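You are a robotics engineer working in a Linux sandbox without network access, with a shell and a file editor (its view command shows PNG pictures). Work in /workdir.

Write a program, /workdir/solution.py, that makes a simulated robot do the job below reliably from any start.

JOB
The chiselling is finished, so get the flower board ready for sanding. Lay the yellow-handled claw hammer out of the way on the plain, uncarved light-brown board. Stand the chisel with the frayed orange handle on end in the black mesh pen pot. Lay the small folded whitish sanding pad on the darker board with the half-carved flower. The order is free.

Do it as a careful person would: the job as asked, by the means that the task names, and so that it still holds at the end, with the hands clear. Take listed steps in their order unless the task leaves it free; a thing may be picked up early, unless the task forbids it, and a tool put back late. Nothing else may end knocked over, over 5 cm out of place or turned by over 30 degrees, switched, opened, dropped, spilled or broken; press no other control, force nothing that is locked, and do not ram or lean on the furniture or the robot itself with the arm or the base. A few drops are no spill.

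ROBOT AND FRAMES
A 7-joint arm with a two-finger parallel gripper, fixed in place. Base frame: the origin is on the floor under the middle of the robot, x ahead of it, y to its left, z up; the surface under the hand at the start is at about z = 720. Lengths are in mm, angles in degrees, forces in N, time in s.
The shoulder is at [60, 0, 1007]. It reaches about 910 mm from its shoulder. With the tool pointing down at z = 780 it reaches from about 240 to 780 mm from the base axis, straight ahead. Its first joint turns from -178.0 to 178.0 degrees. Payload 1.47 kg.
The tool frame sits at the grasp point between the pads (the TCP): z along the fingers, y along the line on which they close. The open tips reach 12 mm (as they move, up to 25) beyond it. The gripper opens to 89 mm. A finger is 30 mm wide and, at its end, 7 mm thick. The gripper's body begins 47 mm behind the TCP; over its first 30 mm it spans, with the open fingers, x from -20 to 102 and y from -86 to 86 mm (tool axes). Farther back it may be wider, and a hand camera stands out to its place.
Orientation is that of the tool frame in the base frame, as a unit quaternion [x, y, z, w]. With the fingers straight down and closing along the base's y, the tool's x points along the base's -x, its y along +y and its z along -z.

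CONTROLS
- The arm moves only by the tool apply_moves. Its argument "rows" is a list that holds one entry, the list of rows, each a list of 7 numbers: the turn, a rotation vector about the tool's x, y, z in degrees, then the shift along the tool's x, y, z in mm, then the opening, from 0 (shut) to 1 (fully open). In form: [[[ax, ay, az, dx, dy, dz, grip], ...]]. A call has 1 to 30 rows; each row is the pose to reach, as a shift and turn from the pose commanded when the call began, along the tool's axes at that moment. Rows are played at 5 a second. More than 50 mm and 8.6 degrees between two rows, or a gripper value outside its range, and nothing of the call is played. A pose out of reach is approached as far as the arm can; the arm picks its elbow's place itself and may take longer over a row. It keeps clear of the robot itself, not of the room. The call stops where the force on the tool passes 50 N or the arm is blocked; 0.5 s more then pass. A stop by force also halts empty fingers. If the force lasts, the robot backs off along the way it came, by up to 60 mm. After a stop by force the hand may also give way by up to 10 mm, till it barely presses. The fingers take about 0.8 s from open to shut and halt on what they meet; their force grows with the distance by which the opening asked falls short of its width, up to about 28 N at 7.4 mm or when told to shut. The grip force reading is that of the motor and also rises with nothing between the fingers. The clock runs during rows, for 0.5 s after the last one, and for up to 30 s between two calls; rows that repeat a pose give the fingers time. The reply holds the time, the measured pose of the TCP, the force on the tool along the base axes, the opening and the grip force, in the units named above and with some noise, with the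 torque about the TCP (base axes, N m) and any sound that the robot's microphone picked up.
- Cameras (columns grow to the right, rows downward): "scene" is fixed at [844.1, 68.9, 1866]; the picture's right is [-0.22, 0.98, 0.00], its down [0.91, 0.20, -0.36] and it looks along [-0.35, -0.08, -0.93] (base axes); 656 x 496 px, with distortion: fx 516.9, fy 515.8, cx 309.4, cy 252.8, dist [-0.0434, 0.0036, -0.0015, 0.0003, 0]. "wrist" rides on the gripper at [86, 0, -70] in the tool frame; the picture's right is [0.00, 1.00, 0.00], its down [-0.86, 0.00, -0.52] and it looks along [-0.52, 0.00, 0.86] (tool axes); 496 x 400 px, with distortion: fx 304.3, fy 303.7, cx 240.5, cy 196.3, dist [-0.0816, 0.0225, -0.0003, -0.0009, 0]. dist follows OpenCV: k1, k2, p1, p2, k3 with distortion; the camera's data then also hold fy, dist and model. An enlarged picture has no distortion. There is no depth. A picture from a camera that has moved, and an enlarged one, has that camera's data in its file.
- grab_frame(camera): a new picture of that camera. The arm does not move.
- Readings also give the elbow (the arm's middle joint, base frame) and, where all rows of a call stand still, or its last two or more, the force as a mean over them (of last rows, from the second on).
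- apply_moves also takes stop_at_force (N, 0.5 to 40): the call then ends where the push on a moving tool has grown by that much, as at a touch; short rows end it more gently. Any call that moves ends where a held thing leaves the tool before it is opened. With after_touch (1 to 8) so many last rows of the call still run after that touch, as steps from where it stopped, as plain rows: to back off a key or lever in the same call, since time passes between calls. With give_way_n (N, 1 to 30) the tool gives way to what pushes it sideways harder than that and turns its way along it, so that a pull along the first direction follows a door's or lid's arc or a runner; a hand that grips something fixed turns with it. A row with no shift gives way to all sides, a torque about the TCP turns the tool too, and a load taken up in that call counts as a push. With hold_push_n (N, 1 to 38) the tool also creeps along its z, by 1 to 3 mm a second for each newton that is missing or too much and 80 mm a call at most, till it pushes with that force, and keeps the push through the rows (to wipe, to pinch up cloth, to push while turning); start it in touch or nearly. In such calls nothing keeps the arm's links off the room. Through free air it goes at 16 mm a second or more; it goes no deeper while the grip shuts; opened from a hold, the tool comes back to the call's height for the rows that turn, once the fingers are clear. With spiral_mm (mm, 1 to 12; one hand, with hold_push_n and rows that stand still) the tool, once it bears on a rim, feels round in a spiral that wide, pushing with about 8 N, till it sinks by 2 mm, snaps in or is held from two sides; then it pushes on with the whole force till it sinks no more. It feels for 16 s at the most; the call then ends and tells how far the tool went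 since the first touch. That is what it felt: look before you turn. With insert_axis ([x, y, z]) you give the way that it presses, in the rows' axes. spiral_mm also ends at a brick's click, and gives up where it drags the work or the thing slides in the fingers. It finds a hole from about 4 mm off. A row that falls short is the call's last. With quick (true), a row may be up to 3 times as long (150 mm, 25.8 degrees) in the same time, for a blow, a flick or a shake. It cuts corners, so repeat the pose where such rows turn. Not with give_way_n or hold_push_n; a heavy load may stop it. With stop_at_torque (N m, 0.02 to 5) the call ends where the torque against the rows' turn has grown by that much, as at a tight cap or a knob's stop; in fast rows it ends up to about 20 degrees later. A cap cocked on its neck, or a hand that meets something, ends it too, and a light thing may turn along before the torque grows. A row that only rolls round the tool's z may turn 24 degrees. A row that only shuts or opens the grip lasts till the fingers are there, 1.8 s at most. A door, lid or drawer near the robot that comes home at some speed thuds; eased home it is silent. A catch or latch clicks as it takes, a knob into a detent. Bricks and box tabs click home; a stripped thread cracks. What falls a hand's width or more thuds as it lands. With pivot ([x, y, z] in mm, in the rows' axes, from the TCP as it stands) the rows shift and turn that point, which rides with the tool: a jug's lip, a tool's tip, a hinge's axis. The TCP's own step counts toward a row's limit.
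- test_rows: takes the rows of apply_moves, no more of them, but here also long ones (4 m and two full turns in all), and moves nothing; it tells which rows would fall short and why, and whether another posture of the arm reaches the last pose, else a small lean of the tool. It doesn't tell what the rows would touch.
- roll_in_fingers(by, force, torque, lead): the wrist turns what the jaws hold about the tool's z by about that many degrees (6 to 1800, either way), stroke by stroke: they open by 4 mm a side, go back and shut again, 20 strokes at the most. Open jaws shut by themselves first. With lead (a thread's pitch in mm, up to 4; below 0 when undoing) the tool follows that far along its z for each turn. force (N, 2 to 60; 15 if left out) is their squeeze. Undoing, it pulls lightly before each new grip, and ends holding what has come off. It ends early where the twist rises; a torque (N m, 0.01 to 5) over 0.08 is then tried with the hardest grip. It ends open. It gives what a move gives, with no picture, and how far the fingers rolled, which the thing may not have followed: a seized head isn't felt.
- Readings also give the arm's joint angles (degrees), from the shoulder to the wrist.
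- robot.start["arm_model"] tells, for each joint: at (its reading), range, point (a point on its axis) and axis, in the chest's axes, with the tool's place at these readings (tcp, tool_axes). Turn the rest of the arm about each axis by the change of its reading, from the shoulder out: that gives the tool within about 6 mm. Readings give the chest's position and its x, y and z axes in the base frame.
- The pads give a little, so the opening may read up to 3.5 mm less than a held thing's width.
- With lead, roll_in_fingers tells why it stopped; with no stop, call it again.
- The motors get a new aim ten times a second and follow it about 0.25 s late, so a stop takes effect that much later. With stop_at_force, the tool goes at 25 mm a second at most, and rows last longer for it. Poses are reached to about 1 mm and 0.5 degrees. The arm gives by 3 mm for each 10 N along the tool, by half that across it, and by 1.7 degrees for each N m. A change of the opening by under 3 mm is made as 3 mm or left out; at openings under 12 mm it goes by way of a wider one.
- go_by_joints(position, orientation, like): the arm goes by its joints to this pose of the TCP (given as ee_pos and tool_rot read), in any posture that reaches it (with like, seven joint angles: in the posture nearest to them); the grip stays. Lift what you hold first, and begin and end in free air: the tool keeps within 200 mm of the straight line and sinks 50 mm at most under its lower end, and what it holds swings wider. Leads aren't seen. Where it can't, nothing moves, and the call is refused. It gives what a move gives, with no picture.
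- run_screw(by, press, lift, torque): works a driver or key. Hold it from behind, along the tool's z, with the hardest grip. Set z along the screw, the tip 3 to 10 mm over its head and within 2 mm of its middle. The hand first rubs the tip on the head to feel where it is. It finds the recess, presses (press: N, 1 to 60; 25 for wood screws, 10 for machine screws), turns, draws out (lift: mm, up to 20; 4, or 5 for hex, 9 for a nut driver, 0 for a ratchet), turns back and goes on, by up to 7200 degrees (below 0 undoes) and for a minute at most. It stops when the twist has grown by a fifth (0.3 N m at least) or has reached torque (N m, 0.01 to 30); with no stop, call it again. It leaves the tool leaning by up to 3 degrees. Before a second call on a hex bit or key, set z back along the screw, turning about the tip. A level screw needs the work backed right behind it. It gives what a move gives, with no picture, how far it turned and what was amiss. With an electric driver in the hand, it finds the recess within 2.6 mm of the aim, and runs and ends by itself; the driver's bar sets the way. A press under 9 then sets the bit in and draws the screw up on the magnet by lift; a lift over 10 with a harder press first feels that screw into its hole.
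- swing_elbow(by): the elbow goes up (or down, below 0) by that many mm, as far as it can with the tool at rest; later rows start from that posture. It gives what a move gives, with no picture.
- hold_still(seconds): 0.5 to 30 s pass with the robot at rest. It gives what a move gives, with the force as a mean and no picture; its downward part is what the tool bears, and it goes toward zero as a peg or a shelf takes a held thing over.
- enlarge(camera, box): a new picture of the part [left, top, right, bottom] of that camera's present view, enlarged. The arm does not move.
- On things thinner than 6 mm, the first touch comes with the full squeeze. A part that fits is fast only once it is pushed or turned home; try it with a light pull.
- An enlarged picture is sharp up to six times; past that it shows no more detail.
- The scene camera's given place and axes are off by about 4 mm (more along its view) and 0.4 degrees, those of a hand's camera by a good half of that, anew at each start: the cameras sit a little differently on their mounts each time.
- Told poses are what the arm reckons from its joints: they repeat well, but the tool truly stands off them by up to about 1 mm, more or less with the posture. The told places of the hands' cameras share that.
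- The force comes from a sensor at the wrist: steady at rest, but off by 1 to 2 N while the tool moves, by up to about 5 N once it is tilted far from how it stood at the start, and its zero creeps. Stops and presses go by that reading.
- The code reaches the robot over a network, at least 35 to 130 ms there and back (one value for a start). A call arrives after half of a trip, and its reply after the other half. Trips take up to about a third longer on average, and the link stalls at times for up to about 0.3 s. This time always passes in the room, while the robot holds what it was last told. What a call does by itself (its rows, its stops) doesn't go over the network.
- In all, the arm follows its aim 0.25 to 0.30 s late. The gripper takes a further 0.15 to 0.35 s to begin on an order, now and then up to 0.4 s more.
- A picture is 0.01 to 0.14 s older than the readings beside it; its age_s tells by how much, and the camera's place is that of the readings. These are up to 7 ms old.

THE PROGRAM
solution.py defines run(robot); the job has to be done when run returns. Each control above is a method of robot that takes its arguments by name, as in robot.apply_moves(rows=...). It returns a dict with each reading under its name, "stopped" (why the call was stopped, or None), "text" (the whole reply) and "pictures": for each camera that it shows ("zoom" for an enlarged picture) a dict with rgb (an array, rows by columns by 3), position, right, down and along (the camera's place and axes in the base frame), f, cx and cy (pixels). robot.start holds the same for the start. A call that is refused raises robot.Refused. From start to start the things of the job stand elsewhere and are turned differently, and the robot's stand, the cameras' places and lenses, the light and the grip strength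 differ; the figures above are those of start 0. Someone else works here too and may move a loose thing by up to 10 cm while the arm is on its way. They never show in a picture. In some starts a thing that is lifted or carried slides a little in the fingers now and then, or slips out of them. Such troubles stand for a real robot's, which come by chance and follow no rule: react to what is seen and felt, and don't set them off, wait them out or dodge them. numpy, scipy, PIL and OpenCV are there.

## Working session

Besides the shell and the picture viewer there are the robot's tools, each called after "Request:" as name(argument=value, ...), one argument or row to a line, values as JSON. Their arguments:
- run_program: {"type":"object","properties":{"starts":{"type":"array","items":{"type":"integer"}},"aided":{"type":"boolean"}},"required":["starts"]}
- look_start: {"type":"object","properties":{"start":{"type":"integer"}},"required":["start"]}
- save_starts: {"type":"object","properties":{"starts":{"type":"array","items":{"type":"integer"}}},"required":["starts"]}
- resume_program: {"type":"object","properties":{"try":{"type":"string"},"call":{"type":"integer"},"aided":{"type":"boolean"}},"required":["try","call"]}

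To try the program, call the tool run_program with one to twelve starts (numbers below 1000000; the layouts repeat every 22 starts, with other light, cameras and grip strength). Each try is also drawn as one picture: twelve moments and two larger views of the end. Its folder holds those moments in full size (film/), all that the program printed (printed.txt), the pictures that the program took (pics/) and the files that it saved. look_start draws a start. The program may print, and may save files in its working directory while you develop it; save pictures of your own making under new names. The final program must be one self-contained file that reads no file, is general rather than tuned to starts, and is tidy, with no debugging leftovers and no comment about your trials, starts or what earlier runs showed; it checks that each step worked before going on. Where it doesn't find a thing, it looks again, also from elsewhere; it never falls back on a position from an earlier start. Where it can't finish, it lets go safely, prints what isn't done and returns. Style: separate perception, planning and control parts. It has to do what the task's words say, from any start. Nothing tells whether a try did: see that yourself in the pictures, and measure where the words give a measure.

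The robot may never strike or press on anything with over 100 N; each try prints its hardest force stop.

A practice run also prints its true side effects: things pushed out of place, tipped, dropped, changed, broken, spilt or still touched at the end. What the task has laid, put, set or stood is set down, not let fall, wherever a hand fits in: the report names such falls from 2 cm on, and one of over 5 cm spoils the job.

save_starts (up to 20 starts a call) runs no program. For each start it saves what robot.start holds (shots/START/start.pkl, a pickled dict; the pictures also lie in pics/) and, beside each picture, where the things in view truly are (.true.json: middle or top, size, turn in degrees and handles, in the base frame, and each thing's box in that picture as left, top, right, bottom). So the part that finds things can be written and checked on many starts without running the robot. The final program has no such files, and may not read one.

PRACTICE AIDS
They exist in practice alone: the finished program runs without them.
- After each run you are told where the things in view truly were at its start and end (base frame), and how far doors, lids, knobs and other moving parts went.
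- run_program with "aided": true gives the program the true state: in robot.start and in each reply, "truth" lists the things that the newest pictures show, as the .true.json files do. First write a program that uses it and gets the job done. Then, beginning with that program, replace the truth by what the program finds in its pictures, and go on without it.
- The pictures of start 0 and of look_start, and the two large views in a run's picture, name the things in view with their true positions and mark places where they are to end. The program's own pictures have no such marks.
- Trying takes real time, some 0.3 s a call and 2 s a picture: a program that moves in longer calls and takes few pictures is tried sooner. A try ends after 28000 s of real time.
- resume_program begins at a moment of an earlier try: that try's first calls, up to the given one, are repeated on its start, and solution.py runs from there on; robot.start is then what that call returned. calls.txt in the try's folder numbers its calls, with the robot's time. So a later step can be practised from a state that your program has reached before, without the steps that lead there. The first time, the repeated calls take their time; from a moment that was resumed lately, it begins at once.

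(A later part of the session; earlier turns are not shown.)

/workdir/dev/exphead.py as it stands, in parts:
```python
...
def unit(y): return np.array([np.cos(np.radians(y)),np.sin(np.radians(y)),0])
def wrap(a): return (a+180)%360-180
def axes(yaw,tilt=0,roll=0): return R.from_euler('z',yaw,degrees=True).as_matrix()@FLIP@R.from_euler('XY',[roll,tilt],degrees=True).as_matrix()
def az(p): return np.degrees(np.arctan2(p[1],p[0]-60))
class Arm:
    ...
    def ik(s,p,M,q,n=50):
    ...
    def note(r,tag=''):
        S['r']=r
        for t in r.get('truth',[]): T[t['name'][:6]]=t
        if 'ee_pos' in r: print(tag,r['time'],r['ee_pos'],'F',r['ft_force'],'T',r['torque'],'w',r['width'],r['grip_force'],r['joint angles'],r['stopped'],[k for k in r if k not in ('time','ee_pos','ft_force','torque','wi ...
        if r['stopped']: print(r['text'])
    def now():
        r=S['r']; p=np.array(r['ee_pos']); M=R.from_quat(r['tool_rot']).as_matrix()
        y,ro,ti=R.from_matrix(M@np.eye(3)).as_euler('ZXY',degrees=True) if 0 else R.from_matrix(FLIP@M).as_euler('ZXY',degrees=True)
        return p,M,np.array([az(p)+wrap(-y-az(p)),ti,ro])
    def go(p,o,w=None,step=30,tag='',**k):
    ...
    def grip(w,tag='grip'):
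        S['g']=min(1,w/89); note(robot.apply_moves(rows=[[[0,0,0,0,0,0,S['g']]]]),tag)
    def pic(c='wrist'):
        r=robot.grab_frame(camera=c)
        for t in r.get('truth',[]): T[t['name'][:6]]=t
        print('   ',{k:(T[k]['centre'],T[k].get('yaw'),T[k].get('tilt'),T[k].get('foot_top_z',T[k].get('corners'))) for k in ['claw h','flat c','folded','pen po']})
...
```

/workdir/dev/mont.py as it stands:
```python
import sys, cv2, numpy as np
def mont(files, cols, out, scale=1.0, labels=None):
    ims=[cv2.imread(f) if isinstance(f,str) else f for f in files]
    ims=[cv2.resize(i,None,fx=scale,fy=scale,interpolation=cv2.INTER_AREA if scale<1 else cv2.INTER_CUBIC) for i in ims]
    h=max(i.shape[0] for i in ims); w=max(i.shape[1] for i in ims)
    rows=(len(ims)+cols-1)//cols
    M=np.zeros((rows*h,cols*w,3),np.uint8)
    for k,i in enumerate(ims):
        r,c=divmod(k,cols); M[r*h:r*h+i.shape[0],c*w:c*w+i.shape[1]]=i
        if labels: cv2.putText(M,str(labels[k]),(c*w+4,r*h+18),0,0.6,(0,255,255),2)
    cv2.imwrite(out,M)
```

```bash
cd /workdir; cat > dev/show.sh <<'E'
grep -E "^(gbj|still|touch|grip | [0-9]|    \{)" $1/printed.txt | sed -E "s/\{'claw h': \([^)]*\), //; s/, 'pen po.*//; s/; the commanded.*//; s/\['mean force'\]//; s/None \[\]//" | cut -c1-230
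E
for s in 0 2; do echo == $s; sh dev/show.sh runs/005_start$s | sed -E "s/, 'folded.*//" | head -52; done
```

```text
== 0
 0.0 [416.0, -334.8, 1060.9] F [0.0, 0.0, 0.0] T [0.0, 0.0, 0.0] w 88.8 0.0 [-71.5, 2.1, 28.8, 99.4, -1.0, 78.8, 137.5] 
gbj 2.7 [551.4, -384.6, 897.5] F [0.0, -0.5, -0.2] T [0.07, -0.01, 0.0] w 88.8 0.1 [-37.5, 33.7, -0.7, 81.7, 0.3, 64.9, 41.9] 
 4.3 [581.8, -409.9, 787.2] F [-0.4, -0.2, -0.4] T [0.03, -0.07, 0.0] w 52.1 0.1 [-37.5, 50.0, -1.0, 73.0, 1.2, 57.1, 41.3] 
 6.5 [582.1, -409.4, 748.3] F [-0.1, -0.5, -0.2] T [0.07, -0.02, 0.0] w 52.1 0.1 [-37.3, 53.3, -1.2, 73.9, 1.2, 52.4, 41.0] 
grip 7.9 [582.3, -409.5, 748.5] F [0.0, -0.4, -0.1] T [0.05, -0.03, 0.0] w 29.6 27.6 [-37.3, 53.3, -1.2, 73.9, 1.2, 52.4, 41.0] None 
still 9.1 [582.2, -409.5, 748.5] F [0.1, -0.6, 0.1] T [0.09, -0.01, 0.0] w 29.6 27.8 [-37.3, 53.3, -1.2, 73.9, 1.2, 52.4, 41.0] None 
 11.9 [582.5, -408.9, 808.7] F [-0.5, -0.2, -1.4] T [0.01, -0.08, -0.01] w 29.6 27.6 [-36.8, 48.4, -1.8, 72.0, 1.4, 59.8, 41.5] 
still 13.0 [582.5, -408.9, 808.5] F [-0.3, -0.2, -1.2] T [0.02, -0.05, 0.0] w 29.6 28.3 [-36.9, 48.5, -1.7, 72.0, 1.4, 59.8, 41.5] None 
    'flat c': ([577.0, -374.0, 794.0], 100.0, 8, [768.0, 821.0])
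 18.6 [539.1, 17.9, 846.4] F [-0.2, -0.3, -1.1] T [0.07, -0.04, 0.0] w 29.2 27.7 [-34.5, 14.2, 37.8, 124.1, -12.4, 45.3, -71.5] 
 19.6 [536.8, 53.1, 849.9] F [-0.2, -0.3, -1.6] T [0.07, -0.03, -0.01] w 29.2 28.0 [-33.4, 14.2, 40.9, 124.2, -13.0, 45.4, -80.9] 
    'flat c': ([541.0, 20.0, 832.0], -84.0, 11, [799.0, 866.0])
 22.8 [537.5, 51.7, 990.8] F [0.3, 1.0, -1.4] T [0.04, 0.01, 0.02] w 29.2 28.0 [-66.9, 43.2, 54.8, 106.1, 45.3, 87.1, -125.3] 
    'flat c': ([536.0, 68.0, 956.0], 102.0, 94, [849.0, 1063.0])
    'flat c': ([536.0, 68.0, 956.0], 103.0, 94, [849.0, 1063.0])
still 24.1 [537.5, 51.8, 990.3] F [0.2, 1.0, -1.5] T [0.05, 0.01, 0.0] w 29.2 28.3 [-66.9, 43.1, 54.8, 106.2, 45.2, 87.0, -125.3] None 
 25.9 [426.5, 184.7, 980.2] F [0.4, 0.5, -1.1] T [-0.03, 0.02, 0.05] w 29.2 28.0 [-48.1, 41.5, 60.2, 104.2, 26.1, 96.7, -124.1] 
    'flat c': ([420.0, 191.0, 943.0], -44.0, 81, [836.0, 1051.0])
 27.6 [318.8, 287.2, 980.4] F [0.6, 0.3, -0.9] T [-0.03, 0.02, 0.05] w 29.2 28.1 [-52.8, 27.5, 73.8, 127.1, 41.3, 82.8, -129.0] 
    'flat c': ([312.0, 293.0, 944.0], -46.0, 82, [836.0, 1051.0])
    'flat c': ([312.0, 293.0, 944.0], -46.0, 82, [836.0, 1051.0])
 32.5 [314.0, 292.3, 878.6] F [0.0, 0.7, -1.0] T [-0.04, 0.01, 0.04] w 29.2 27.7 [-40.1, 40.6, 60.4, 129.0, 33.7, 70.1, -134.6] 
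still 33.6 [313.9, 292.3, 878.8] F [0.0, 0.6, -1.2] T [-0.02, 0.02, 0.03] w 29.2 28.7 [-40.1, 40.5, 60.4, 129.0, 33.7, 70.2, -134.6] None 
touch 36.5 [315.1, 291.6, 865.9] F [0.1, 0.7, 0.2] T [-0.06, 0.02, 0.05] w 29.2 27.8 [-38.8, 42.3, 58.9, 128.7, 32.5, 68.8, -135.5] stopped in row 11: the force on the tool changed by as much as was asked
still 37.6 [315.1, 291.6, 865.9] F [0.0, 0.6, 0.0] T [-0.05, 0.01, 0.03] w 29.2 28.0 [-38.8, 42.2, 58.9, 128.7, 32.5, 68.8, -135.5] None 
    'flat c': ([309.0, 297.0, 829.0], -43.0, 81, [721.0, 936.0])
    'flat c': ([309.0, 297.0, 829.0], -43.0, 81, [721.0, 936.0])
 38.6 [315.2, 291.8, 866.5] F [0.2, 0.5, -0.9] T [-0.04, 0.0, 0.04] w 29.2 28.2 [-38.7, 42.3, 58.8, 128.5, 32.5, 69.1, -135.1] 
grip 39.8 [315.3, 291.8, 866.5] F [0.3, 0.2, 0.0] T [-0.01, 0.02, 0.02] w 40.3 0.0 [-38.7, 42.3, 58.8, 128.5, 32.5, 69.1, -135.1] None 
    'flat c': ([314.0, 293.0, 814.0], -48.0, 58, [715.0, 914.0])
grip 41.3 [315.2, 291.8, 866.5] F [0.6, 0.4, 0.0] T [-0.02, 0.03, 0.07] w 70.3 0.0 [-38.7, 42.3, 58.8, 128.5, 32.5, 69.1, -135.1] None 
    'flat c': ([314.0, 293.0, 814.0], -48.0, 58, [715.0, 914.0])
 43.4 [377.9, 231.4, 889.7] F [-0.3, 0.4, 0.0] T [-0.02, 0.0, -0.03] w 70.3 0.0 [-42.0, 43.5, 55.2, 117.0, 26.6, 82.0, -132.0] 
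    'flat c': ([314.0, 293.0, 814.0], -48.0, 58, [715.0, 914.0])
 46.6 [537.1, 53.1, 989.8] F [-0.6, -0.3, -0.1] T [0.05, -0.1, -0.01] w 70.3 0.1 [-54.8, 2.3, 62.0, 111.9, -2.0, 67.0, -88.3] 
    'flat c': ([314.0, 293.0, 814.0], -48.0, 58, [715.0, 914.0])
 52.1 [586.6, -256.2, 858.9] F [0.0, -0.2, 0.0] T [0.04, 0.0, -0.01] w 50.4 0.2 [-46.3, 30.6, 24.4, 96.5, -14.4, 56.1, 52.2] 
 53.1 [590.7, -281.0, 847.2] F [0.2, -0.1, 0.2] T [0.02, 0.03, -0.01] w 50.4 0.1 [-44.3, 33.6, 20.3, 93.0, -13.6, 55.8, 63.5] 
    'flat c': ([314.0, 293.0, 814.0], -48.0, 58, [715.0, 914.0])
 54.6 [589.7, -282.1, 756.8] F [-0.3, -0.1, -0.1] T [0.03, -0.05, 0.0] w 50.4 0.0 [-43.6, 42.2, 18.6, 95.2, -17.7, 45.3, 65.9] 
touch 56.6 [589.7, -281.0, 746.8] F [-0.4, -0.4, -0.2] T [0.06, -0.06, -0.01] w 50.4 0.0 [-43.2, 43.2, 18.1, 95.3, -18.0, 44.3, 66.1] 
still 57.8 [589.7, -281.1, 746.9] F [-0.3, -0.4, -0.3] T [0.06, -0.04, -0.01] w 50.4 0.1 [-43.3, 43.2, 18.1, 95.3, -18.0, 44.3, 66.1] None 
grip 59.2 [589.7, -281.1, 746.9] F [-0.5, -0.4, -0.2] T [0.07, -0.08, -0.01] w 32.3 0.0 [-43.3, 43.2, 18.1, 95.3, -18.0, 44.3, 66.1] None 
still 60.4 [589.7, -281.1, 746.9] F [-0.4, -0.4, -0.2] T [0.06, -0.05, -0.01] w 32.3 0.0 [-43.3, 43.2, 18.1, 95.3, -18.0, 44.3, 66.1] None 
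grip 62.0 [590.6, -281.0, 748.2] F [-0.5, 0.7, 2.5] T [-0.02, -0.05, 0.01] w 24.8 19.1 [-43.1, 43.2, 18.1, 95.0, -18.0, 44.5, 66.1] None 
still 63.1 [590.5, -281.5, 747.3] F [0.5, 0.5, 1.4] T [0.0, 0.0, 0.01] w 28.3 4.1 [-43.3, 43.4, 18.2, 94.9, -17.7, 44.6, 65.8] None 
grip 64.3 [590.8, -281.4, 747.3] F [0.7, 0.4, 2.7] T [0.03, -0.05, 0.01] w 26.9 8.9 [-43.3, 43.4, 18.2, 94.9, -17.7, 44.5, 65.8] None 
still 65.6 [590.8, -281.4, 747.3] F [0.8, 0.5, 2.7] T [0.02, -0.03, 0.01] w 26.9 9.2 [-43.3, 43.4, 18.2, 94.9, -17.7, 44.5, 65.8] None 
grip 66.6 [590.5, -281.5, 747.5] F [0.6, 0.2, 2.9] T [0.05, -0.11, 0.0] w 25.6 13.4 [-43.1, 43.4, 18.1, 94.6, -17.8, 44.9, 65.9] None 
still 67.8 [590.5, -281.5, 747.5] F [0.6, 0.4, 2.7] T [0.01, -0.1, 0.01] w 25.6 13.6 [-43.1, 43.4, 18.1, 94.6, -17.8, 44.9, 65.9] None 
grip 69.5 [590.3, -281.5, 747.8] F [0.8, 0.4, 2.5] T [0.01, -0.06, 0.0] w 24.4 18.7 [-43.2, 43.2, 18.1, 95.0, -17.8, 44.6, 65.8] None 
still 70.7 [590.3, -281.5, 747.8] F [0.9, 0.4, 2.3] T [0.02, -0.06, 0.01] w 24.4 18.9 [-43.3, 43.2, 18.1, 95.0, -17.8, 44.6, 65.8] None 
== 2
 0.0 [418.2, 197.8, 1053.8] F [0.0, 0.0, 0.0] T [0.0, 0.0, 0.0] w 88.8 0.1 [68.1, -16.9, -34.0, 116.8, -9.5, 77.5, -142.6] 
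gbj 4.4 [731.4, 179.7, 896.8] F [-0.2, -0.1, -0.3] T [0.01, -0.03, 0.01] w 88.8 0.0 [6.1, 37.9, 7.5, 80.7, 12.2, 47.6, 39.3] 
 6.0 [769.8, 189.9, 786.5] F [-0.5, 0.1, -0.6] T [0.0, -0.07, -0.01] w 52.1 0.1 [7.5, 55.8, 7.1, 68.2, 11.7, 42.2, 38.0] 
 8.1 [771.5, 190.3, 753.3] F [-0.2, 0.3, -0.4] T [-0.02, -0.04, -0.01] w 52.1 0.1 [7.4, 59.9, 7.4, 66.6, 12.1, 40.2, 37.1] 
grip 9.6 [771.1, 190.1, 753.0] F [-0.5, -0.2, -0.5] T [0.02, -0.05, 0.0] w 29.7 28.5 [7.4, 59.8, 7.4, 66.7, 12.0, 40.1, 37.1] None 
still 10.8 [771.1, 190.1, 753.1] F [-0.4, -0.3, -0.5] T [0.03, -0.05, 0.01] w 29.7 27.8 [7.4, 59.8, 7.4, 66.7, 12.0, 40.1, 37.1] None 
 13.5 [771.0, 189.4, 812.7] F [-0.3, 0.0, -1.4] T [0.0, -0.05, -0.01] w 29.7 27.8 [7.4, 53.8, 6.9, 67.3, 11.8, 45.4, 38.5] 
still 14.7 [771.0, 189.5, 812.5] F [0.0, 0.1, -1.1] T [-0.02, 0.0, 0.01] w 29.7 27.9 [7.4, 53.9, 6.9, 67.3, 11.8, 45.3, 38.5] None 
    'flat c': ([745.0, 214.0, 794.0], 145.0, 14, [765.0, 822.0])
 19.6 [527.6, 109.1, 848.7] F [1.0, 0.1, -0.7] T [0.02, 0.13, 0.0] w 29.7 28.2 [-15.9, 12.6, 29.8, 124.4, -8.9, 44.7, -83.8] 
    'flat c': ([537.0, 74.0, 829.0], -75.0, 34, [797.0, 860.0])
 22.4 [527.3, 109.4, 957.4] F [-0.2, 0.1, -0.4] T [0.05, 0.01, -0.01] w 0.0 23.1 [-43.8, 25.5, 36.7, 108.6, 45.6, 83.6, -129.2] stopped in row 10: the held thing left the tool
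    'flat c': ([550.0, 172.0, 750.0], -103.0, 6, [721.0, 779.0])
    'flat c': ([550.0, 172.0, 750.0], -103.0, 6, [721.0, 779.0])
still 24.0 [527.1, 109.7, 957.1] F [-0.5, 0.1, -0.4] T [0.03, -0.01, -0.05] w 0.0 22.7 [-43.8, 25.5, 36.7, 108.6, 45.6, 83.6, -129.2] None 
 26.1 [462.6, 300.3, 981.9] F [0.0, -0.6, 0.4] T [-0.01, -0.04, -0.06] w 0.0 22.9 [-17.7, 47.7, 45.1, 83.1, 32.0, 100.0, -120.6] 
    'flat c': ([550.0, 172.0, 750.0], -103.0, 6, [721.0, 779.0])
 28.1 [340.7, 390.3, 981.4] F [-0.5, 0.0, -0.1] T [0.01, -0.01, -0.03] w 0.0 22.5 [-17.2, 33.9, 53.0, 108.2, 43.5, 83.0, -124.9] 
    'flat c': ([550.0, 172.0, 750.0], -103.0, 6, [721.0, 779.0])
    'flat c': ([550.0, 172.0, 750.0], -103.0, 6, [721.0, 779.0])
 33.1 [338.4, 393.3, 880.2] F [-0.1, -0.1, 0.3] T [-0.02, -0.04, -0.02] w 0.0 22.6 [-11.7, 45.2, 47.2, 109.1, 38.3, 74.5, -131.6] 
still 34.4 [338.3, 393.3, 880.4] F [-0.3, 0.0, 0.2] T [-0.01, -0.03, -0.02] w 0.0 22.1 [-11.7, 45.1, 47.2, 109.1, 38.3, 74.5, -131.6] None 
touch 38.3 [336.6, 393.1, 856.6] F [-0.5, -0.2, 0.1] T [-0.01, -0.03, -0.06] w 0.0 22.5 [-10.3, 47.8, 45.7, 108.6, 36.7, 72.9, -132.9] 
still 39.5 [336.7, 393.1, 856.8] F [-0.5, -0.4, 0.5] T [-0.03, -0.08, -0.08] w 0.0 22.7 [-10.3, 47.8, 45.7, 108.6, 36.7, 72.9, -132.9] None 
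    'flat c': ([550.0, 172.0, 750.0], -103.0, 6, [721.0, 779.0])
    'flat c': ([550.0, 172.0, 750.0], -103.0, 6, [721.0, 779.0])
 40.8 [336.7, 393.1, 857.8] F [-0.5, 0.1, 0.3] T [-0.03, -0.05, -0.04] w 0.0 22.8 [-10.7, 47.8, 45.9, 108.9, 37.2, 72.8, -133.1] 
grip 42.3 [336.7, 393.1, 857.8] F [-0.4, 0.4, 0.0] T [-0.01, -0.01, 0.02] w 40.0 0.1 [-10.6, 47.8, 45.9, 108.9, 37.2, 72.9, -132.8] None 
    'flat c': ([550.0, 172.0, 750.0], -103.0, 6, [721.0, 779.0])
grip 43.9 [336.7, 393.1, 857.8] F [-0.3, 0.0, 0.1] T [-0.01, -0.03, -0.03] w 69.9 0.1 [-10.6, 47.8, 45.9, 108.9, 37.2, 72.9, -132.8] None 
    'flat c': ([550.0, 172.0, 750.0], -103.0, 6, [721.0, 779.0])
 46.0 [407.0, 341.0, 880.8] F [-0.1, -0.1, 0.5] T [-0.04, -0.06, -0.02] w 69.9 0.0 [-14.2, 50.1, 43.0, 97.2, 32.0, 85.1, -129.5] 
    'flat c': ([550.0, 172.0, 750.0], -103.0, 6, [721.0, 779.0])
 49.4 [527.9, 110.4, 990.3] F [0.5, 0.1, 0.1] T [-0.02, 0.06, 0.01] w 69.9 0.1 [-23.1, 1.4, 36.7, 111.8, -0.9, 66.9, -89.1] 
    'flat c': ([550.0, 172.0, 750.0], -103.0, 6, [721.0, 779.0])
 54.7 [684.9, 289.6, 848.0] F [0.3, 0.4, 0.3] T [-0.05, 0.03, 0.0] w 50.0 0.0 [18.4, 53.0, 12.0, 58.2, -10.1, 69.4, 66.9] 
    'flat c': ([550.0, 172.0, 750.0], -103.0, 6, [721.0, 779.0])
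 56.5 [686.8, 288.4, 755.5] F [-0.1, -0.2, 0.1] T [0.04, -0.02, 0.0] w 50.0 0.0 [19.0, 60.5, 10.4, 60.0, -10.6, 60.5, 67.6] 
touch 58.4 [687.4, 289.2, 747.5] F [0.3, 0.0, -0.1] T [0.01, 0.04, 0.0] w 50.0 0.1 [18.8, 61.1, 10.5, 60.4, -10.5, 59.1, 67.5] 
still 59.6 [687.3, 289.0, 747.1] F [0.2, -0.1, -0.1] T [0.01, 0.03, 0.0] w 50.0 0.1 [18.8, 61.1, 10.5, 60.4, -10.5, 59.1, 67.5] None 
grip 61.1 [687.3, 289.0, 747.5] F [0.1, -0.2, 0.7] T [-0.02, 0.06, 0.01] w 32.1 0.5 [18.8, 61.1, 10.5, 60.4, -10.5, 59.2, 67.5] None 
still 62.4 [687.2, 288.9, 747.4] F [0.0, -0.4, 0.6] T [0.01, 0.03, 0.01] w 32.1 0.1 [18.8, 61.1, 10.5, 60.4, -10.5, 59.2, 67.5] None 
grip 63.5 [687.1, 288.8, 747.8] F [-0.7, -0.7, 1.0] T [-0.01, 0.0, 0.01] w 28.9 2.5 [18.8, 61.1, 10.5, 60.3, -10.5, 59.3, 67.4] None 
still 64.8 [687.1, 288.8, 747.8] F [-0.1, -0.6, 1.1] T [-0.03, 0.09, 0.01] w 28.9 1.9 [18.8, 61.1, 10.5, 60.3, -10.5, 59.3, 67.4] None 
grip 66.0 [687.2, 288.7, 748.0] F [-0.9, -0.9, 2.7] T [-0.03, 0.07, 0.0] w 26.7 8.1 [18.8, 61.1, 10.5, 60.2, -10.5, 59.5, 67.5] None 
still 67.3 [687.2, 288.7, 748.0] F [-1.1, -0.8, 2.7] T [-0.05, 0.03, -0.01] w 26.7 8.1 [18.8, 61.1, 10.5, 60.2, -10.5, 59.5, 67.5] None 
grip 68.6 [687.1, 288.6, 748.2] F [-0.8, -0.6, 2.4] T [-0.05, 0.06, 0.0] w 25.7 13.4 [18.9, 61.1, 10.4, 60.2, -10.5, 59.6, 67.5] None 
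still 69.9 [687.1, 288.6, 748.3] F [-0.7, -0.6, 2.6] T [-0.06, 0.08, 0.0] w 25.7 13.2 [18.9, 61.1, 10.4, 60.2, -10.5, 59.6, 67.5] None 
grip 71.7 [687.2, 288.6, 748.7] F [-1.0, -0.5, 3.2] T [-0.05, 0.05, 0.0] w 24.3 18.9 [18.9, 61.2, 10.4, 59.9, -10.6, 59.8, 67.5] None 
still 72.9 [687.2, 288.6, 748.6] F [-1.0, -0.5, 3.4] T [-0.04, 0.06, 0.0] w 24.3 18.6 [18.9, 61.2, 10.4, 59.9, -10.6, 59.8, 67.5] None 
    'flat c': ([550.0, 172.0, 750.0], -103.0, 6, [721.0, 779.0])
 75.2 [687.2, 289.0, 807.3] F [-0.1, 0.1, -0.2] T [-0.02, 0.0, 0.0] w 24.3 18.4 [17.8, 56.4, 12.8, 59.1, -11.7, 65.7, 67.9] 
```

```bash
cd /workdir; python3 -c "
import sys,glob; sys.path.insert(0,'dev')
from mont import *
f=sorted(glob.glob('runs/005_start0/pics/*wrist.png'))[1:]
print(len(f))
mont(f[1:],4,'dev/a.png',0.9,labels=[x[-13:-10] for x in f[1:]])
"; sh dev/show.sh runs/005_start0 | tail -32 | sed -E "s/'flat c': \([^)]*\), //"
```

```text
14
 46.6 [537.1, 53.1, 989.8] F [-0.6, -0.3, -0.1] T [0.05, -0.1, -0.01] w 70.3 0.1 [-54.8, 2.3, 62.0, 111.9, -2.0, 67.0, -88.3] 
    'folded': ([588.0, -269.0, 724.0], None, None, [[565.0, -215.0, 721.0], [590.0, -351.0, 723.0], [607.0, -349.0, 723.0], [598.0, -211.0, 721.0]])
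 52.1 [586.6, -256.2, 858.9] F [0.0, -0.2, 0.0] T [0.04, 0.0, -0.01] w 50.4 0.2 [-46.3, 30.6, 24.4, 96.5, -14.4, 56.1, 52.2] 
 53.1 [590.7, -281.0, 847.2] F [0.2, -0.1, 0.2] T [0.02, 0.03, -0.01] w 50.4 0.1 [-44.3, 33.6, 20.3, 93.0, -13.6, 55.8, 63.5] 
    'folded': ([588.0, -269.0, 724.0], None, None, [[565.0, -215.0, 721.0], [590.0, -351.0, 723.0], [607.0, -349.0, 723.0], [598.0, -211.0, 721.0]])
 54.6 [589.7, -282.1, 756.8] F [-0.3, -0.1, -0.1] T [0.03, -0.05, 0.0] w 50.4 0.0 [-43.6, 42.2, 18.6, 95.2, -17.7, 45.3, 65.9] 
touch 56.6 [589.7, -281.0, 746.8] F [-0.4, -0.4, -0.2] T [0.06, -0.06, -0.01] w 50.4 0.0 [-43.2, 43.2, 18.1, 95.3, -18.0, 44.3, 66.1] 
still 57.8 [589.7, -281.1, 746.9] F [-0.3, -0.4, -0.3] T [0.06, -0.04, -0.01] w 50.4 0.1 [-43.3, 43.2, 18.1, 95.3, -18.0, 44.3, 66.1] None 
grip 59.2 [589.7, -281.1, 746.9] F [-0.5, -0.4, -0.2] T [0.07, -0.08, -0.01] w 32.3 0.0 [-43.3, 43.2, 18.1, 95.3, -18.0, 44.3, 66.1] None 
still 60.4 [589.7, -281.1, 746.9] F [-0.4, -0.4, -0.2] T [0.06, -0.05, -0.01] w 32.3 0.0 [-43.3, 43.2, 18.1, 95.3, -18.0, 44.3, 66.1] None 
grip 62.0 [590.6, -281.0, 748.2] F [-0.5, 0.7, 2.5] T [-0.02, -0.05, 0.01] w 24.8 19.1 [-43.1, 43.2, 18.1, 95.0, -18.0, 44.5, 66.1] None 
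still 63.1 [590.5, -281.5, 747.3] F [0.5, 0.5, 1.4] T [0.0, 0.0, 0.01] w 28.3 4.1 [-43.3, 43.4, 18.2, 94.9, -17.7, 44.6, 65.8] None 
grip 64.3 [590.8, -281.4, 747.3] F [0.7, 0.4, 2.7] T [0.03, -0.05, 0.01] w 26.9 8.9 [-43.3, 43.4, 18.2, 94.9, -17.7, 44.5, 65.8] None 
still 65.6 [590.8, -281.4, 747.3] F [0.8, 0.5, 2.7] T [0.02, -0.03, 0.01] w 26.9 9.2 [-43.3, 43.4, 18.2, 94.9, -17.7, 44.5, 65.8] None 
grip 66.6 [590.5, -281.5, 747.5] F [0.6, 0.2, 2.9] T [0.05, -0.11, 0.0] w 25.6 13.4 [-43.1, 43.4, 18.1, 94.6, -17.8, 44.9, 65.9] None 
still 67.8 [590.5, -281.5, 747.5] F [0.6, 0.4, 2.7] T [0.01, -0.1, 0.01] w 25.6 13.6 [-43.1, 43.4, 18.1, 94.6, -17.8, 44.9, 65.9] None 
grip 69.5 [590.3, -281.5, 747.8] F [0.8, 0.4, 2.5] T [0.01, -0.06, 0.0] w 24.4 18.7 [-43.2, 43.2, 18.1, 95.0, -17.8, 44.6, 65.8] None 
still 70.7 [590.3, -281.5, 747.8] F [0.9, 0.4, 2.3] T [0.02, -0.06, 0.01] w 24.4 18.9 [-43.3, 43.2, 18.1, 95.0, -17.8, 44.6, 65.8] None 
    'folded': ([588.0, -270.0, 725.0], None, None, [[563.0, -217.0, 723.0], [593.0, -353.0, 724.0], [610.0, -350.0, 722.0], [596.0, -211.0, 721.0]])
 73.4 [590.0, -281.4, 806.8] F [-0.3, -0.2, -0.7] T [0.03, -0.05, -0.01] w 24.4 19.1 [-43.7, 37.2, 19.3, 94.2, -14.9, 51.4, 64.1] 
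still 74.5 [590.0, -281.3, 806.7] F [-0.4, -0.3, -0.7] T [0.03, -0.05, -0.01] w 24.4 16.9 [-43.7, 37.2, 19.3, 94.2, -14.9, 51.4, 64.1] None 
    'folded': ([588.0, -270.0, 783.0], None, None, [[563.0, -216.0, 781.0], [592.0, -352.0, 779.0], [609.0, -350.0, 777.0], [595.0, -211.0, 785.0]])
    'folded': ([588.0, -270.0, 783.0], None, None, [[563.0, -216.0, 781.0], [592.0, -352.0, 779.0], [609.0, -350.0, 777.0], [595.0, -211.0, 785.0]])
 78.5 [375.7, -55.9, 807.8] F [-0.1, -0.1, -0.5] T [0.02, -0.02, 0.0] w 24.4 17.8 [-39.2, -11.9, 31.1, 158.3, 11.3, 32.7, 64.6] 
    'folded': ([374.0, -44.0, 784.0], None, None, [[348.0, 9.0, 782.0], [379.0, -127.0, 780.0], [395.0, -124.0, 778.0], [381.0, 14.0, 786.0]])
 80.0 [375.3, -57.0, 772.4] F [-0.2, -0.3, -0.7] T [0.05, -0.01, -0.01] w 24.4 17.4 [-41.5, -3.6, 32.3, 159.7, 5.2, 23.3, 69.2] 
touch 81.4 [375.1, -57.1, 767.5] F [0.0, -0.3, -0.5] T [0.05, 0.0, 0.0] w 24.4 17.3 [-41.8, -2.4, 32.3, 159.7, 3.7, 22.2, 70.3] 
still 82.6 [375.2, -57.1, 767.6] F [-0.1, -0.2, -0.3] T [0.04, -0.02, -0.01] w 24.4 17.3 [-41.8, -2.4, 32.3, 159.7, 3.7, 22.1, 70.3] None 
grip 84.0 [375.2, -57.1, 767.5] F [0.2, -0.2, -0.4] T [0.04, 0.05, 0.0] w 49.6 0.0 [-41.8, -2.4, 32.2, 159.7, 3.7, 22.2, 69.8] None 
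 85.6 [374.8, -56.3, 908.1] F [0.0, -0.2, -0.6] T [0.04, 0.04, -0.02] w 49.6 0.1 [-38.8, -28.8, 27.8, 151.3, 15.7, 55.5, 60.2] 
    'folded': ([384.0, -44.0, 882.0], None, None, [[359.0, 8.0, 879.0], [390.0, -126.0, 879.0], [407.0, -123.0, 880.0], [392.0, 14.0, 879.0]])
    'folded': ([384.0, -44.0, 882.0], None, None, [[359.0, 8.0, 880.0], [390.0, -126.0, 879.0], [407.0, -123.0, 880.0], [391.0, 14.0, 879.0]])
```

View /workdir/dev/a.png

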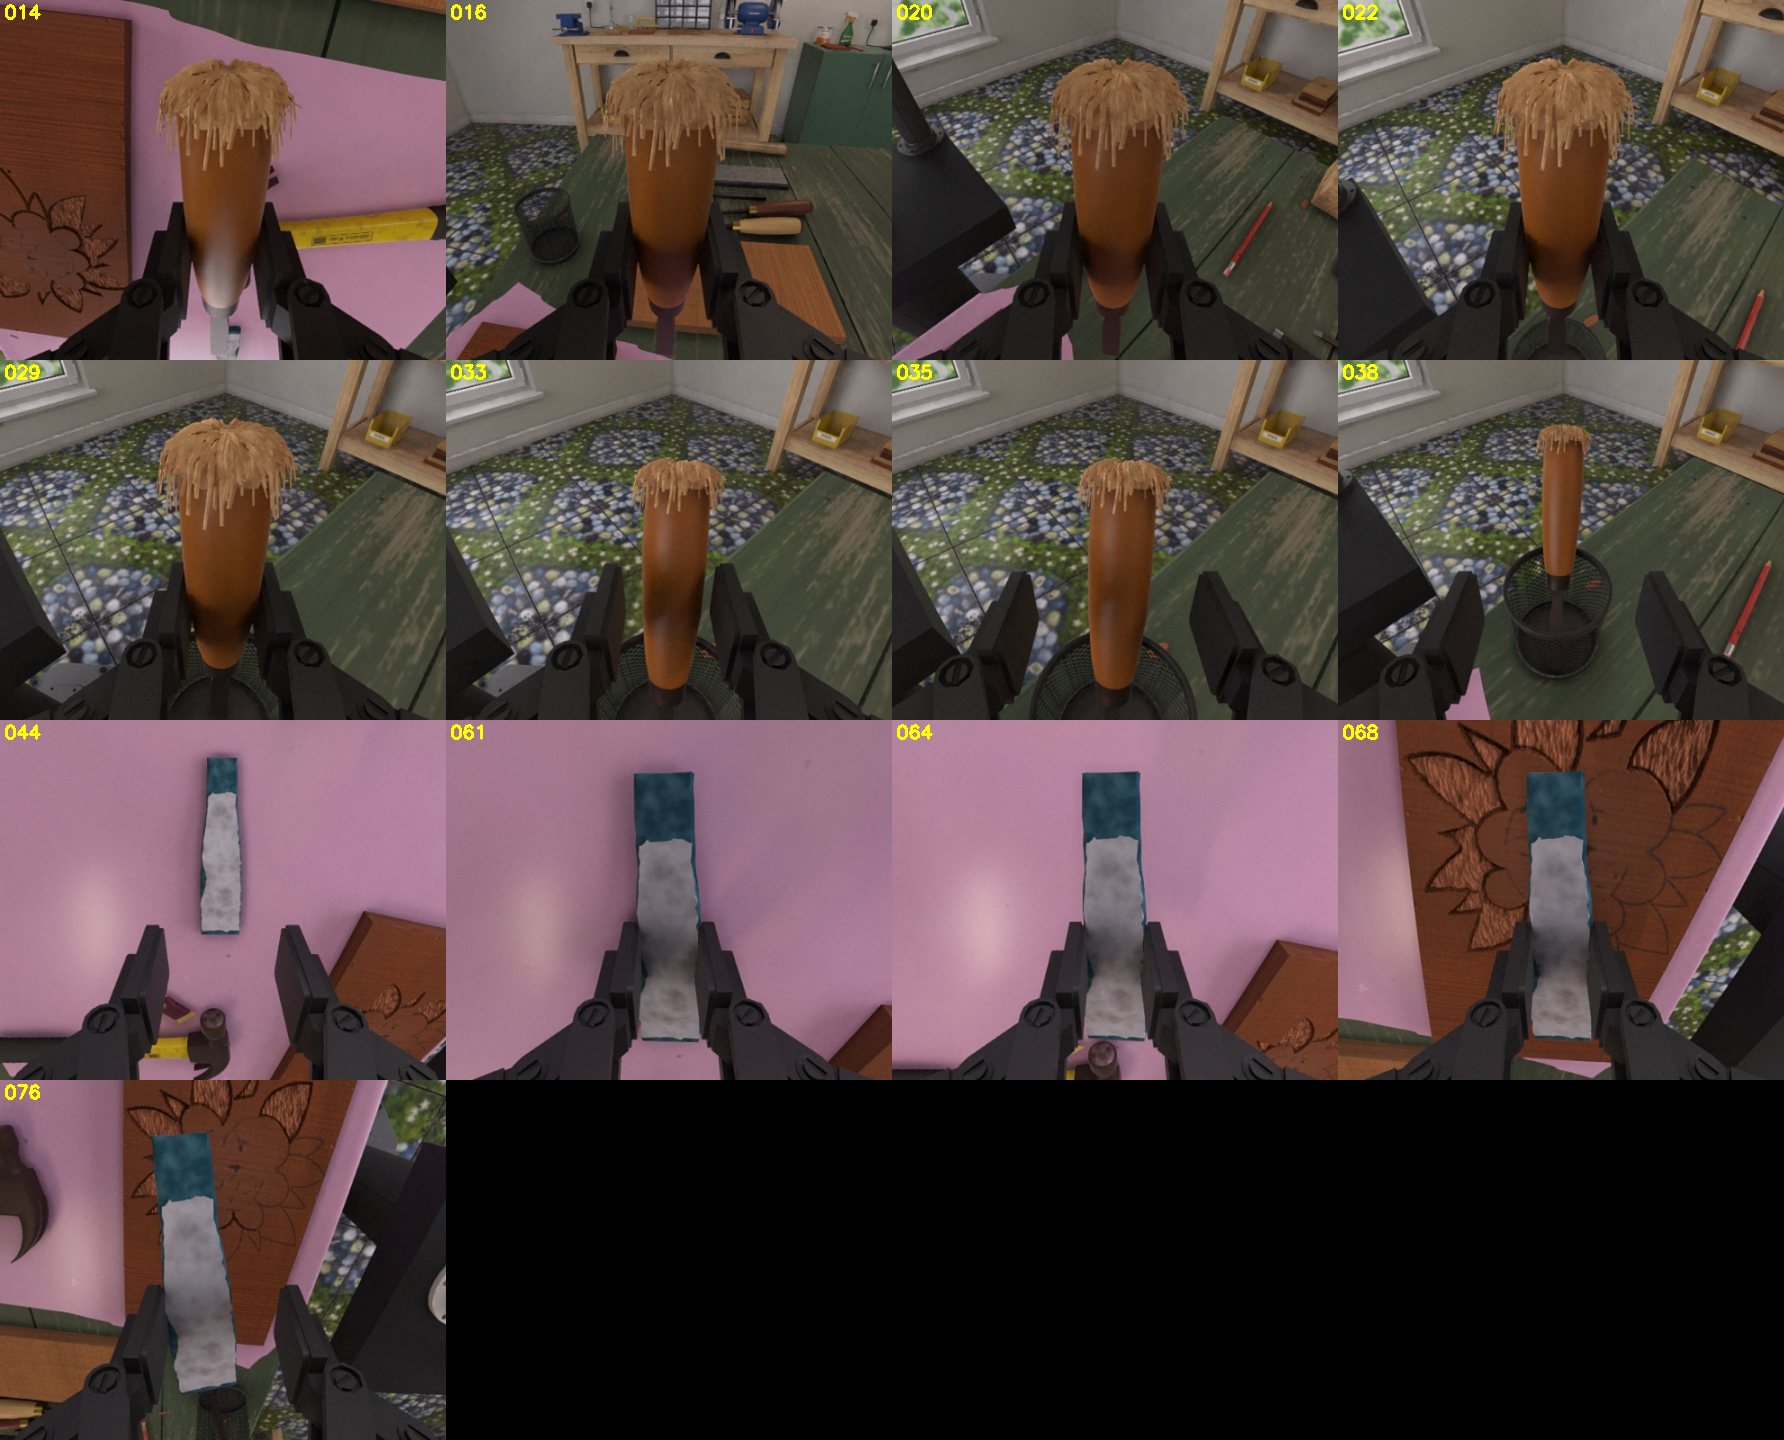

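```bash
cd /workdir; grep "^    {" runs/004_start0/printed.txt | sed -E "s/, 'flat c.*//" | uniq; sh dev/show.sh runs/005_start1 | sed -E "s/, 'folded.*//" | sed -n 8,36p | cut -c1-150
```

```text
    {'claw h': ([697.0, -9.0, 734.0], 102.0, 1, [718.0, 749.0])
    {'claw h': ([697.0, -11.0, 734.0], 101.0, 1, [718.0, 749.0])
    {'claw h': ([693.0, -11.0, 815.0], 102.0, 19, [751.0, 879.0])
    {'claw h': ([626.0, 241.0, 816.0], 90.0, 19, [752.0, 879.0])
    {'claw h': ([630.0, 240.0, 751.0], 90.0, 1, [736.0, 767.0])
still 14.6 [701.2, 193.1, 805.7] F [0.0, -0.1, -1.2] T [0.01, 0.0, 0.0] w 29.2 23.7 [17.3, 50.3, -0.9, 69.2, 1.0, 60.8, 51.5] None 
    'flat c': ([673.0, 213.0, 794.0], 145.0, 8, [768.0, 820.0])
 19.8 [471.8, 245.4, 849.2] F [0.1, 0.2, -1.4] T [-0.01, 0.02, 0.0] w 29.2 23.6 [-0.9, 12.8, 32.5, 124.4, -9.6, 45.0, -83.3] 
    'flat c': ([490.0, 216.0, 837.0], -59.0, 8, [810.0, 865.0])
 23.2 [472.1, 246.6, 990.3] F [0.2, 0.3, -0.9] T [-0.02, -0.02, 0.06] w 29.2 23.5 [-33.5, 36.7, 43.1, 105.4, 51.7, 92.7, -129.4] 
    'flat c': ([467.0, 255.0, 955.0], -96.0, 90, [849.0, 1061.0])
    'flat c': ([467.0, 255.0, 955.0], -96.0, 90, [849.0, 1061.0])
still 24.4 [472.0, 246.6, 989.9] F [0.2, 0.2, -1.0] T [0.0, 0.0, 0.05] w 29.2 24.1 [-33.6, 37.0, 43.1, 105.4, 51.8, 92.7, -129.9] None 
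 26.2 [315.9, 321.3, 979.4] F [0.4, 0.2, -1.1] T [0.01, 0.01, 0.06] w 29.2 24.1 [-16.4, 35.9, 50.3, 103.6, 31.6, 100.1, -128.9] 
    'flat c': ([314.0, 322.0, 943.0], -19.0, 78, [835.0, 1051.0])
 28.0 [173.8, 370.9, 977.9] F [0.2, 0.1, -0.8] T [-0.01, -0.03, 0.04] w 29.2 24.5 [-18.0, 18.3, 61.6, 126.6, 48.0, 88.4, -134.6] 
    'flat c': ([172.0, 371.0, 941.0], -20.0, 78, [834.0, 1049.0])
    'flat c': ([172.0, 371.0, 941.0], -20.0, 78, [834.0, 1049.0])
 32.7 [167.9, 372.9, 877.7] F [0.0, 0.3, -0.9] T [-0.02, -0.02, 0.08] w 29.2 23.8 [-8.3, 34.5, 52.8, 128.4, 40.1, 73.9, -139.7] 
still 33.9 [167.7, 372.9, 877.9] F [0.2, 0.3, -1.0] T [-0.02, 0.0, 0.08] w 29.2 23.8 [-8.3, 34.5, 52.8, 128.4, 40.1, 74.0, -139.7] None 
touch 36.6 [168.5, 373.0, 864.5] F [0.0, 0.6, 0.0] T [-0.02, -0.04, 0.09] w 29.2 23.9 [-7.1, 36.7, 51.5, 128.1, 39.0, 72.5, -140.3] stopped in row 11:
still 37.8 [168.5, 372.9, 864.6] F [0.0, 0.5, -0.2] T [0.01, -0.01, 0.09] w 29.2 23.3 [-7.1, 36.7, 51.5, 128.1, 39.0, 72.5, -140.3] None 
    'flat c': ([166.0, 374.0, 828.0], -20.0, 78, [720.0, 936.0])
    'flat c': ([166.0, 374.0, 828.0], -20.0, 78, [720.0, 936.0])
 38.6 [169.5, 372.7, 865.4] F [0.2, 0.3, -1.1] T [0.0, 0.02, 0.06] w 29.2 23.9 [-7.1, 36.4, 51.6, 127.8, 38.6, 72.6, -140.5] 
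grip 39.8 [169.5, 372.7, 865.4] F [0.2, 0.2, 0.0] T [0.01, 0.01, 0.05] w 40.3 0.1 [-7.1, 36.4, 51.6, 127.8, 38.6, 72.6, -140.5] None 
    'flat c': ([169.0, 375.0, 815.0], -24.0, 58, [715.0, 915.0])
grip 41.2 [169.5, 372.7, 865.4] F [0.0, 0.2, -0.1] T [0.02, 0.02, 0.03] w 70.6 0.1 [-7.1, 36.4, 51.6, 127.8, 38.6, 72.6, -140.5] None 
    'flat c': ([169.0, 375.0, 815.0], -24.0, 58, [715.0, 915.0])
 43.2 [251.5, 344.3, 888.5] F [-0.1, 0.2, 0.5] T [-0.02, -0.07, 0.04] w 70.6 0.0 [-11.1, 38.4, 47.8, 116.8, 32.1, 84.5, -136.7] 
    'flat c': ([169.0, 375.0, 815.0], -24.0, 58, [715.0, 915.0])
 46.6 [472.4, 246.3, 990.2] F [-0.1, 0.2, 0.0] T [-0.04, -0.01, 0.01] w 70.6 0.0 [-17.0, 1.9, 48.4, 111.6, -1.7, 67.3, -88.6] 
    'flat c': ([169.0, 375.0, 815.0], -24.0, 58, [715.0, 915.0])
 51.8 [615.4, 289.3, 846.9] F [-0.3, -0.1, -0.4] T [0.02, -0.03, 0.0] w 50.4 0.1 [13.9, 38.3, 18.0, 84.9, -13.0, 58.7, 73.0] 
```

Request:
look_start(
  start=18,
)

```text
time: 0.0
ee_pos: [51.2, 359.4, 1114.8]
tool_rot: [0.001, 1.0, 0.0, 0.0]
ft_force: [0.0, 0.0, 0.0]
torque: [0.0, 0.0, 0.0]
width: 88.7
grip_force: 0.0
joint angles: [89.7, -22.2, 1.3, 114.5, 0.5, 87.7, -89.0]
elbow: [59.2, -62.1, 1298.0]
chest position: [0.0, -0.0, 1006.8]
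chest axes: [[1.0, 0.0, 0.0], [0.0, 1.0, 0.0], [0.0, 0.0, 1.0]]
pictures: runs/006_start18/pics/000_scene.png, runs/006_start18/pics/000_wrist.png
```

View /workdir/runs/006_start18/pics/000_scene.png

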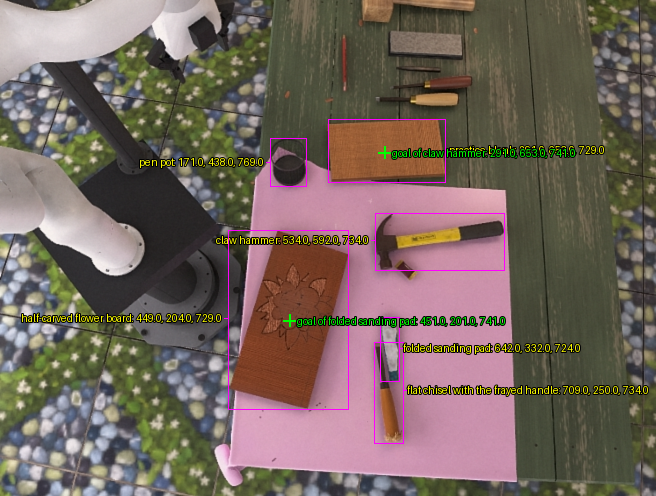

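```bash
cd /workdir; cat dev/exphead.py > solution.py; cat >> solution.py <<'E'
    first=True
    for off in [-88,-95,-102,-108,-112]:
        c=T['claw h']; y=c['yaw']-90; a=unit(y); g=np.array(c['centre'])+off*a-6*unit(y+90)
        o=[y,0,0]; M=axes(*o); g[2]=748
        if first:
            h=g+[0,0,150]; h[:2]-=unit(az(g))[:2]*40
            q,e=arm.ik(h,M,[az(g),40,0,70,0,60,-wrap(o[0]-az(g))])
            note(robot.go_by_joints(position=h.tolist(),orientation=R.from_matrix(M).as_quat().tolist(),like=q.tolist()),'gbj'); first=False
        print(' 0 OFF',off)
        go(g+[0,0,35],o,52)
        go(g,o,step=3,stop_at_force=4); note(robot.hold_still(seconds=2),'still'); grip(0); gp=now()[0]; pic()
        go(gp+[0,0,50],o,step=6); note(robot.hold_still(seconds=2),'still'); pic()
        go(gp+[0,0,0],o,step=4); grip(52)
        go(g+[0,0,35],o,52); pic()
E
```

```text
(no output)
```

Request:
run_program(
  starts=[1],
  aided=true,
)

```text
start 1: the program ran to its end; ended at 96 s after 61 calls; force stops 0; side effects: none; picture: runs/007_start1/film.png
truly, at the start (base frame, mm): claw hammer middle [499.0, 557.0, 734.0], turned 147.0 degrees; practice blank middle [315.0, 717.0, 729.0], turned -137.0 degrees; flat chisel with the frayed handle middle [673.0, 213.0, 734.0], turned 145.0 degrees; pen pot middle [187.0, 366.0, 769.0], turned -68.0 degrees; folded sanding pad middle [606.0, 296.0, 724.0]; half-carved flower board middle [452.0, 174.0, 729.0], turned 146.0 degrees
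truly, at the end (base frame, mm): claw hammer middle [500.0, 558.0, 734.0], turned 146.0 degrees; practice blank middle [315.0, 717.0, 729.0], turned -137.0 degrees; flat chisel with the frayed handle middle [673.0, 213.0, 734.0], turned 145.0 degrees; pen pot middle [187.0, 366.0, 769.0], turned -68.0 degrees; folded sanding pad middle [606.0, 296.0, 724.0]; half-carved flower board middle [452.0, 174.0, 729.0], turned 146.0 degrees; wrapped sweet middle [508.0, 441.0, 726.0], turned -175.0 degrees; pink table cover middle [542.0, 224.0, 699.0], its own corners [[1005.0, 293.0, 595.0], [529.0, 769.0, 720.0], [98.0, 321.0, 595.0], [563.0, -193.0, 560.0]], 76% lying open; gouge middle [207.0, 777.0, 732.0], turned -134.0 degrees
 81.5
ee_pos: [444.2, 461.1, 765.9]
tool_rot: [0.878, 0.479, 0.0, 0.0]
ft_force: [0.6, 1.0, 0.1]
torque: [0.0, 0.0, 0.03]
width: 51.5
grip_force: 0.1
joint angles: [47.4, 39.6, 3.3, 95.4, -3.0, 45.1, -5.1]
elbow: [210.8, 168.9, 1200.0]
joints allow a turn about the tool's z of: [210.0, -200.0]
chest position: [0.1, 0.1, 1006.9]
chest axes: [[1.0, 0.0, 0.0], [0.0, 1.0, 0.0], [0.0, 0.0, 1.0]]
stopped in row 8: the force on the tool changed by as much as was asked; the commanded pose now lies on the row's line, as far along as the tool got
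still 84.0 [444.2, 460.9, 766.2] F [-0.1, 0.4, 0.1] T [-0.03, -0.04, 0.01] w 51.5 0.0 [47.4, 39.5, 3.3, 95.4, -2.9, 45.2, -5.1] None ['mean force']
grip 85.4 [445.5, 462.1, 770.8] F [1.6, -0.1, 5.9] T [-0.07, -0.03, 0.03] w 0.0 19.8 [47.4, 39.2, 3.3, 95.2, -2.9, 45.4, -5.2] None ['mean force']
    {'claw h': ([500.0, 558.0, 734.0], 146.0, 1, [718.0, 749.0]), 'flat c': ([673.0, 213.0, 734.0], 145.0, 8, [707.0, 761.0]), 'folded': ([606.0, 296.0, 724.0], None, None, [[552.0, 318.0, 721.0], [665.0, 240.0, 723.0], [676.0, 253.0, 723.0], [572.0, 344.0, 721.0]]), 'pen po': ([187.0, 366.0, 769.0], -68.0, 0, [720.0, 818.0])}
 87.8 [443.9, 461.0, 816.8] F [-0.1, 0.2, 0.0] T [-0.02, -0.02, 0.0] w 0.0 19.4 [47.1, 34.7, 3.8, 94.2, -2.9, 51.5, -5.2] None []
still 90.4 [443.8, 460.9, 816.4] F [0.0, 0.1, 0.0] T [-0.02, 0.0, 0.0] w 0.0 19.0 [47.2, 34.7, 3.7, 94.2, -2.9, 51.5, -5.2] None ['mean force']
    {'claw h': ([500.0, 558.0, 734.0], 146.0, 1, [718.0, 749.0]), 'flat c': ([673.0, 213.0, 734.0], 145.0, 8, [707.0, 761.0]), 'folded': ([606.0, 296.0, 724.0], None, None, [[552.0, 318.0, 721.0], [665.0, 240.0, 723.0], [676.0, 253.0, 723.0], [572.0, 344.0, 721.0]]), 'pen po': ([187.0, 366.0, 769.0], -68.0, 0, [720.0, 818.0])}
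 93.4 [445.8, 462.5, 770.9] F [0.1, 0.1, 0.0] T [0.0, 0.0, 0.0] w 0.0 19.5 [47.1, 39.4, 3.7, 94.8, -3.1, 45.9, -4.7] None []
grip 95.0 [445.5, 462.2, 770.6] F [-0.1, 0.0, 0.2] T [-0.01, 0.0, 0.01] w 51.5 0.1 [47.0, 39.3, 3.7, 94.9, -3.1, 45.8, -4.7] None ['mean force']
 95.7 [443.6, 460.9, 782.5] F [-0.3, 0.3, 0.0] T [-0.04, -0.03, 0.01] w 51.5 0.1 [46.9, 37.8, 3.9, 95.4, -3.0, 46.9, -4.7] None []
    {'claw h': ([500.0, 558.0, 734.0], 146.0, 1, [718.0, 749.0]), 'flat c': ([673.0, 213.0, 734.0], 145.0, 8, [707.0, 761.0]), 'folded': ([606.0, 296.0, 724.0], None, None, [[552.0, 318.0, 721.0], [665.0, 240.0, 723.0], [676.0, 253.0, 723.0], [572.0, 344.0, 721.0]]), 'pen po': ([187.0, 366.0, 769.0], -68.0, 0, [720.0, 818.0])}
```

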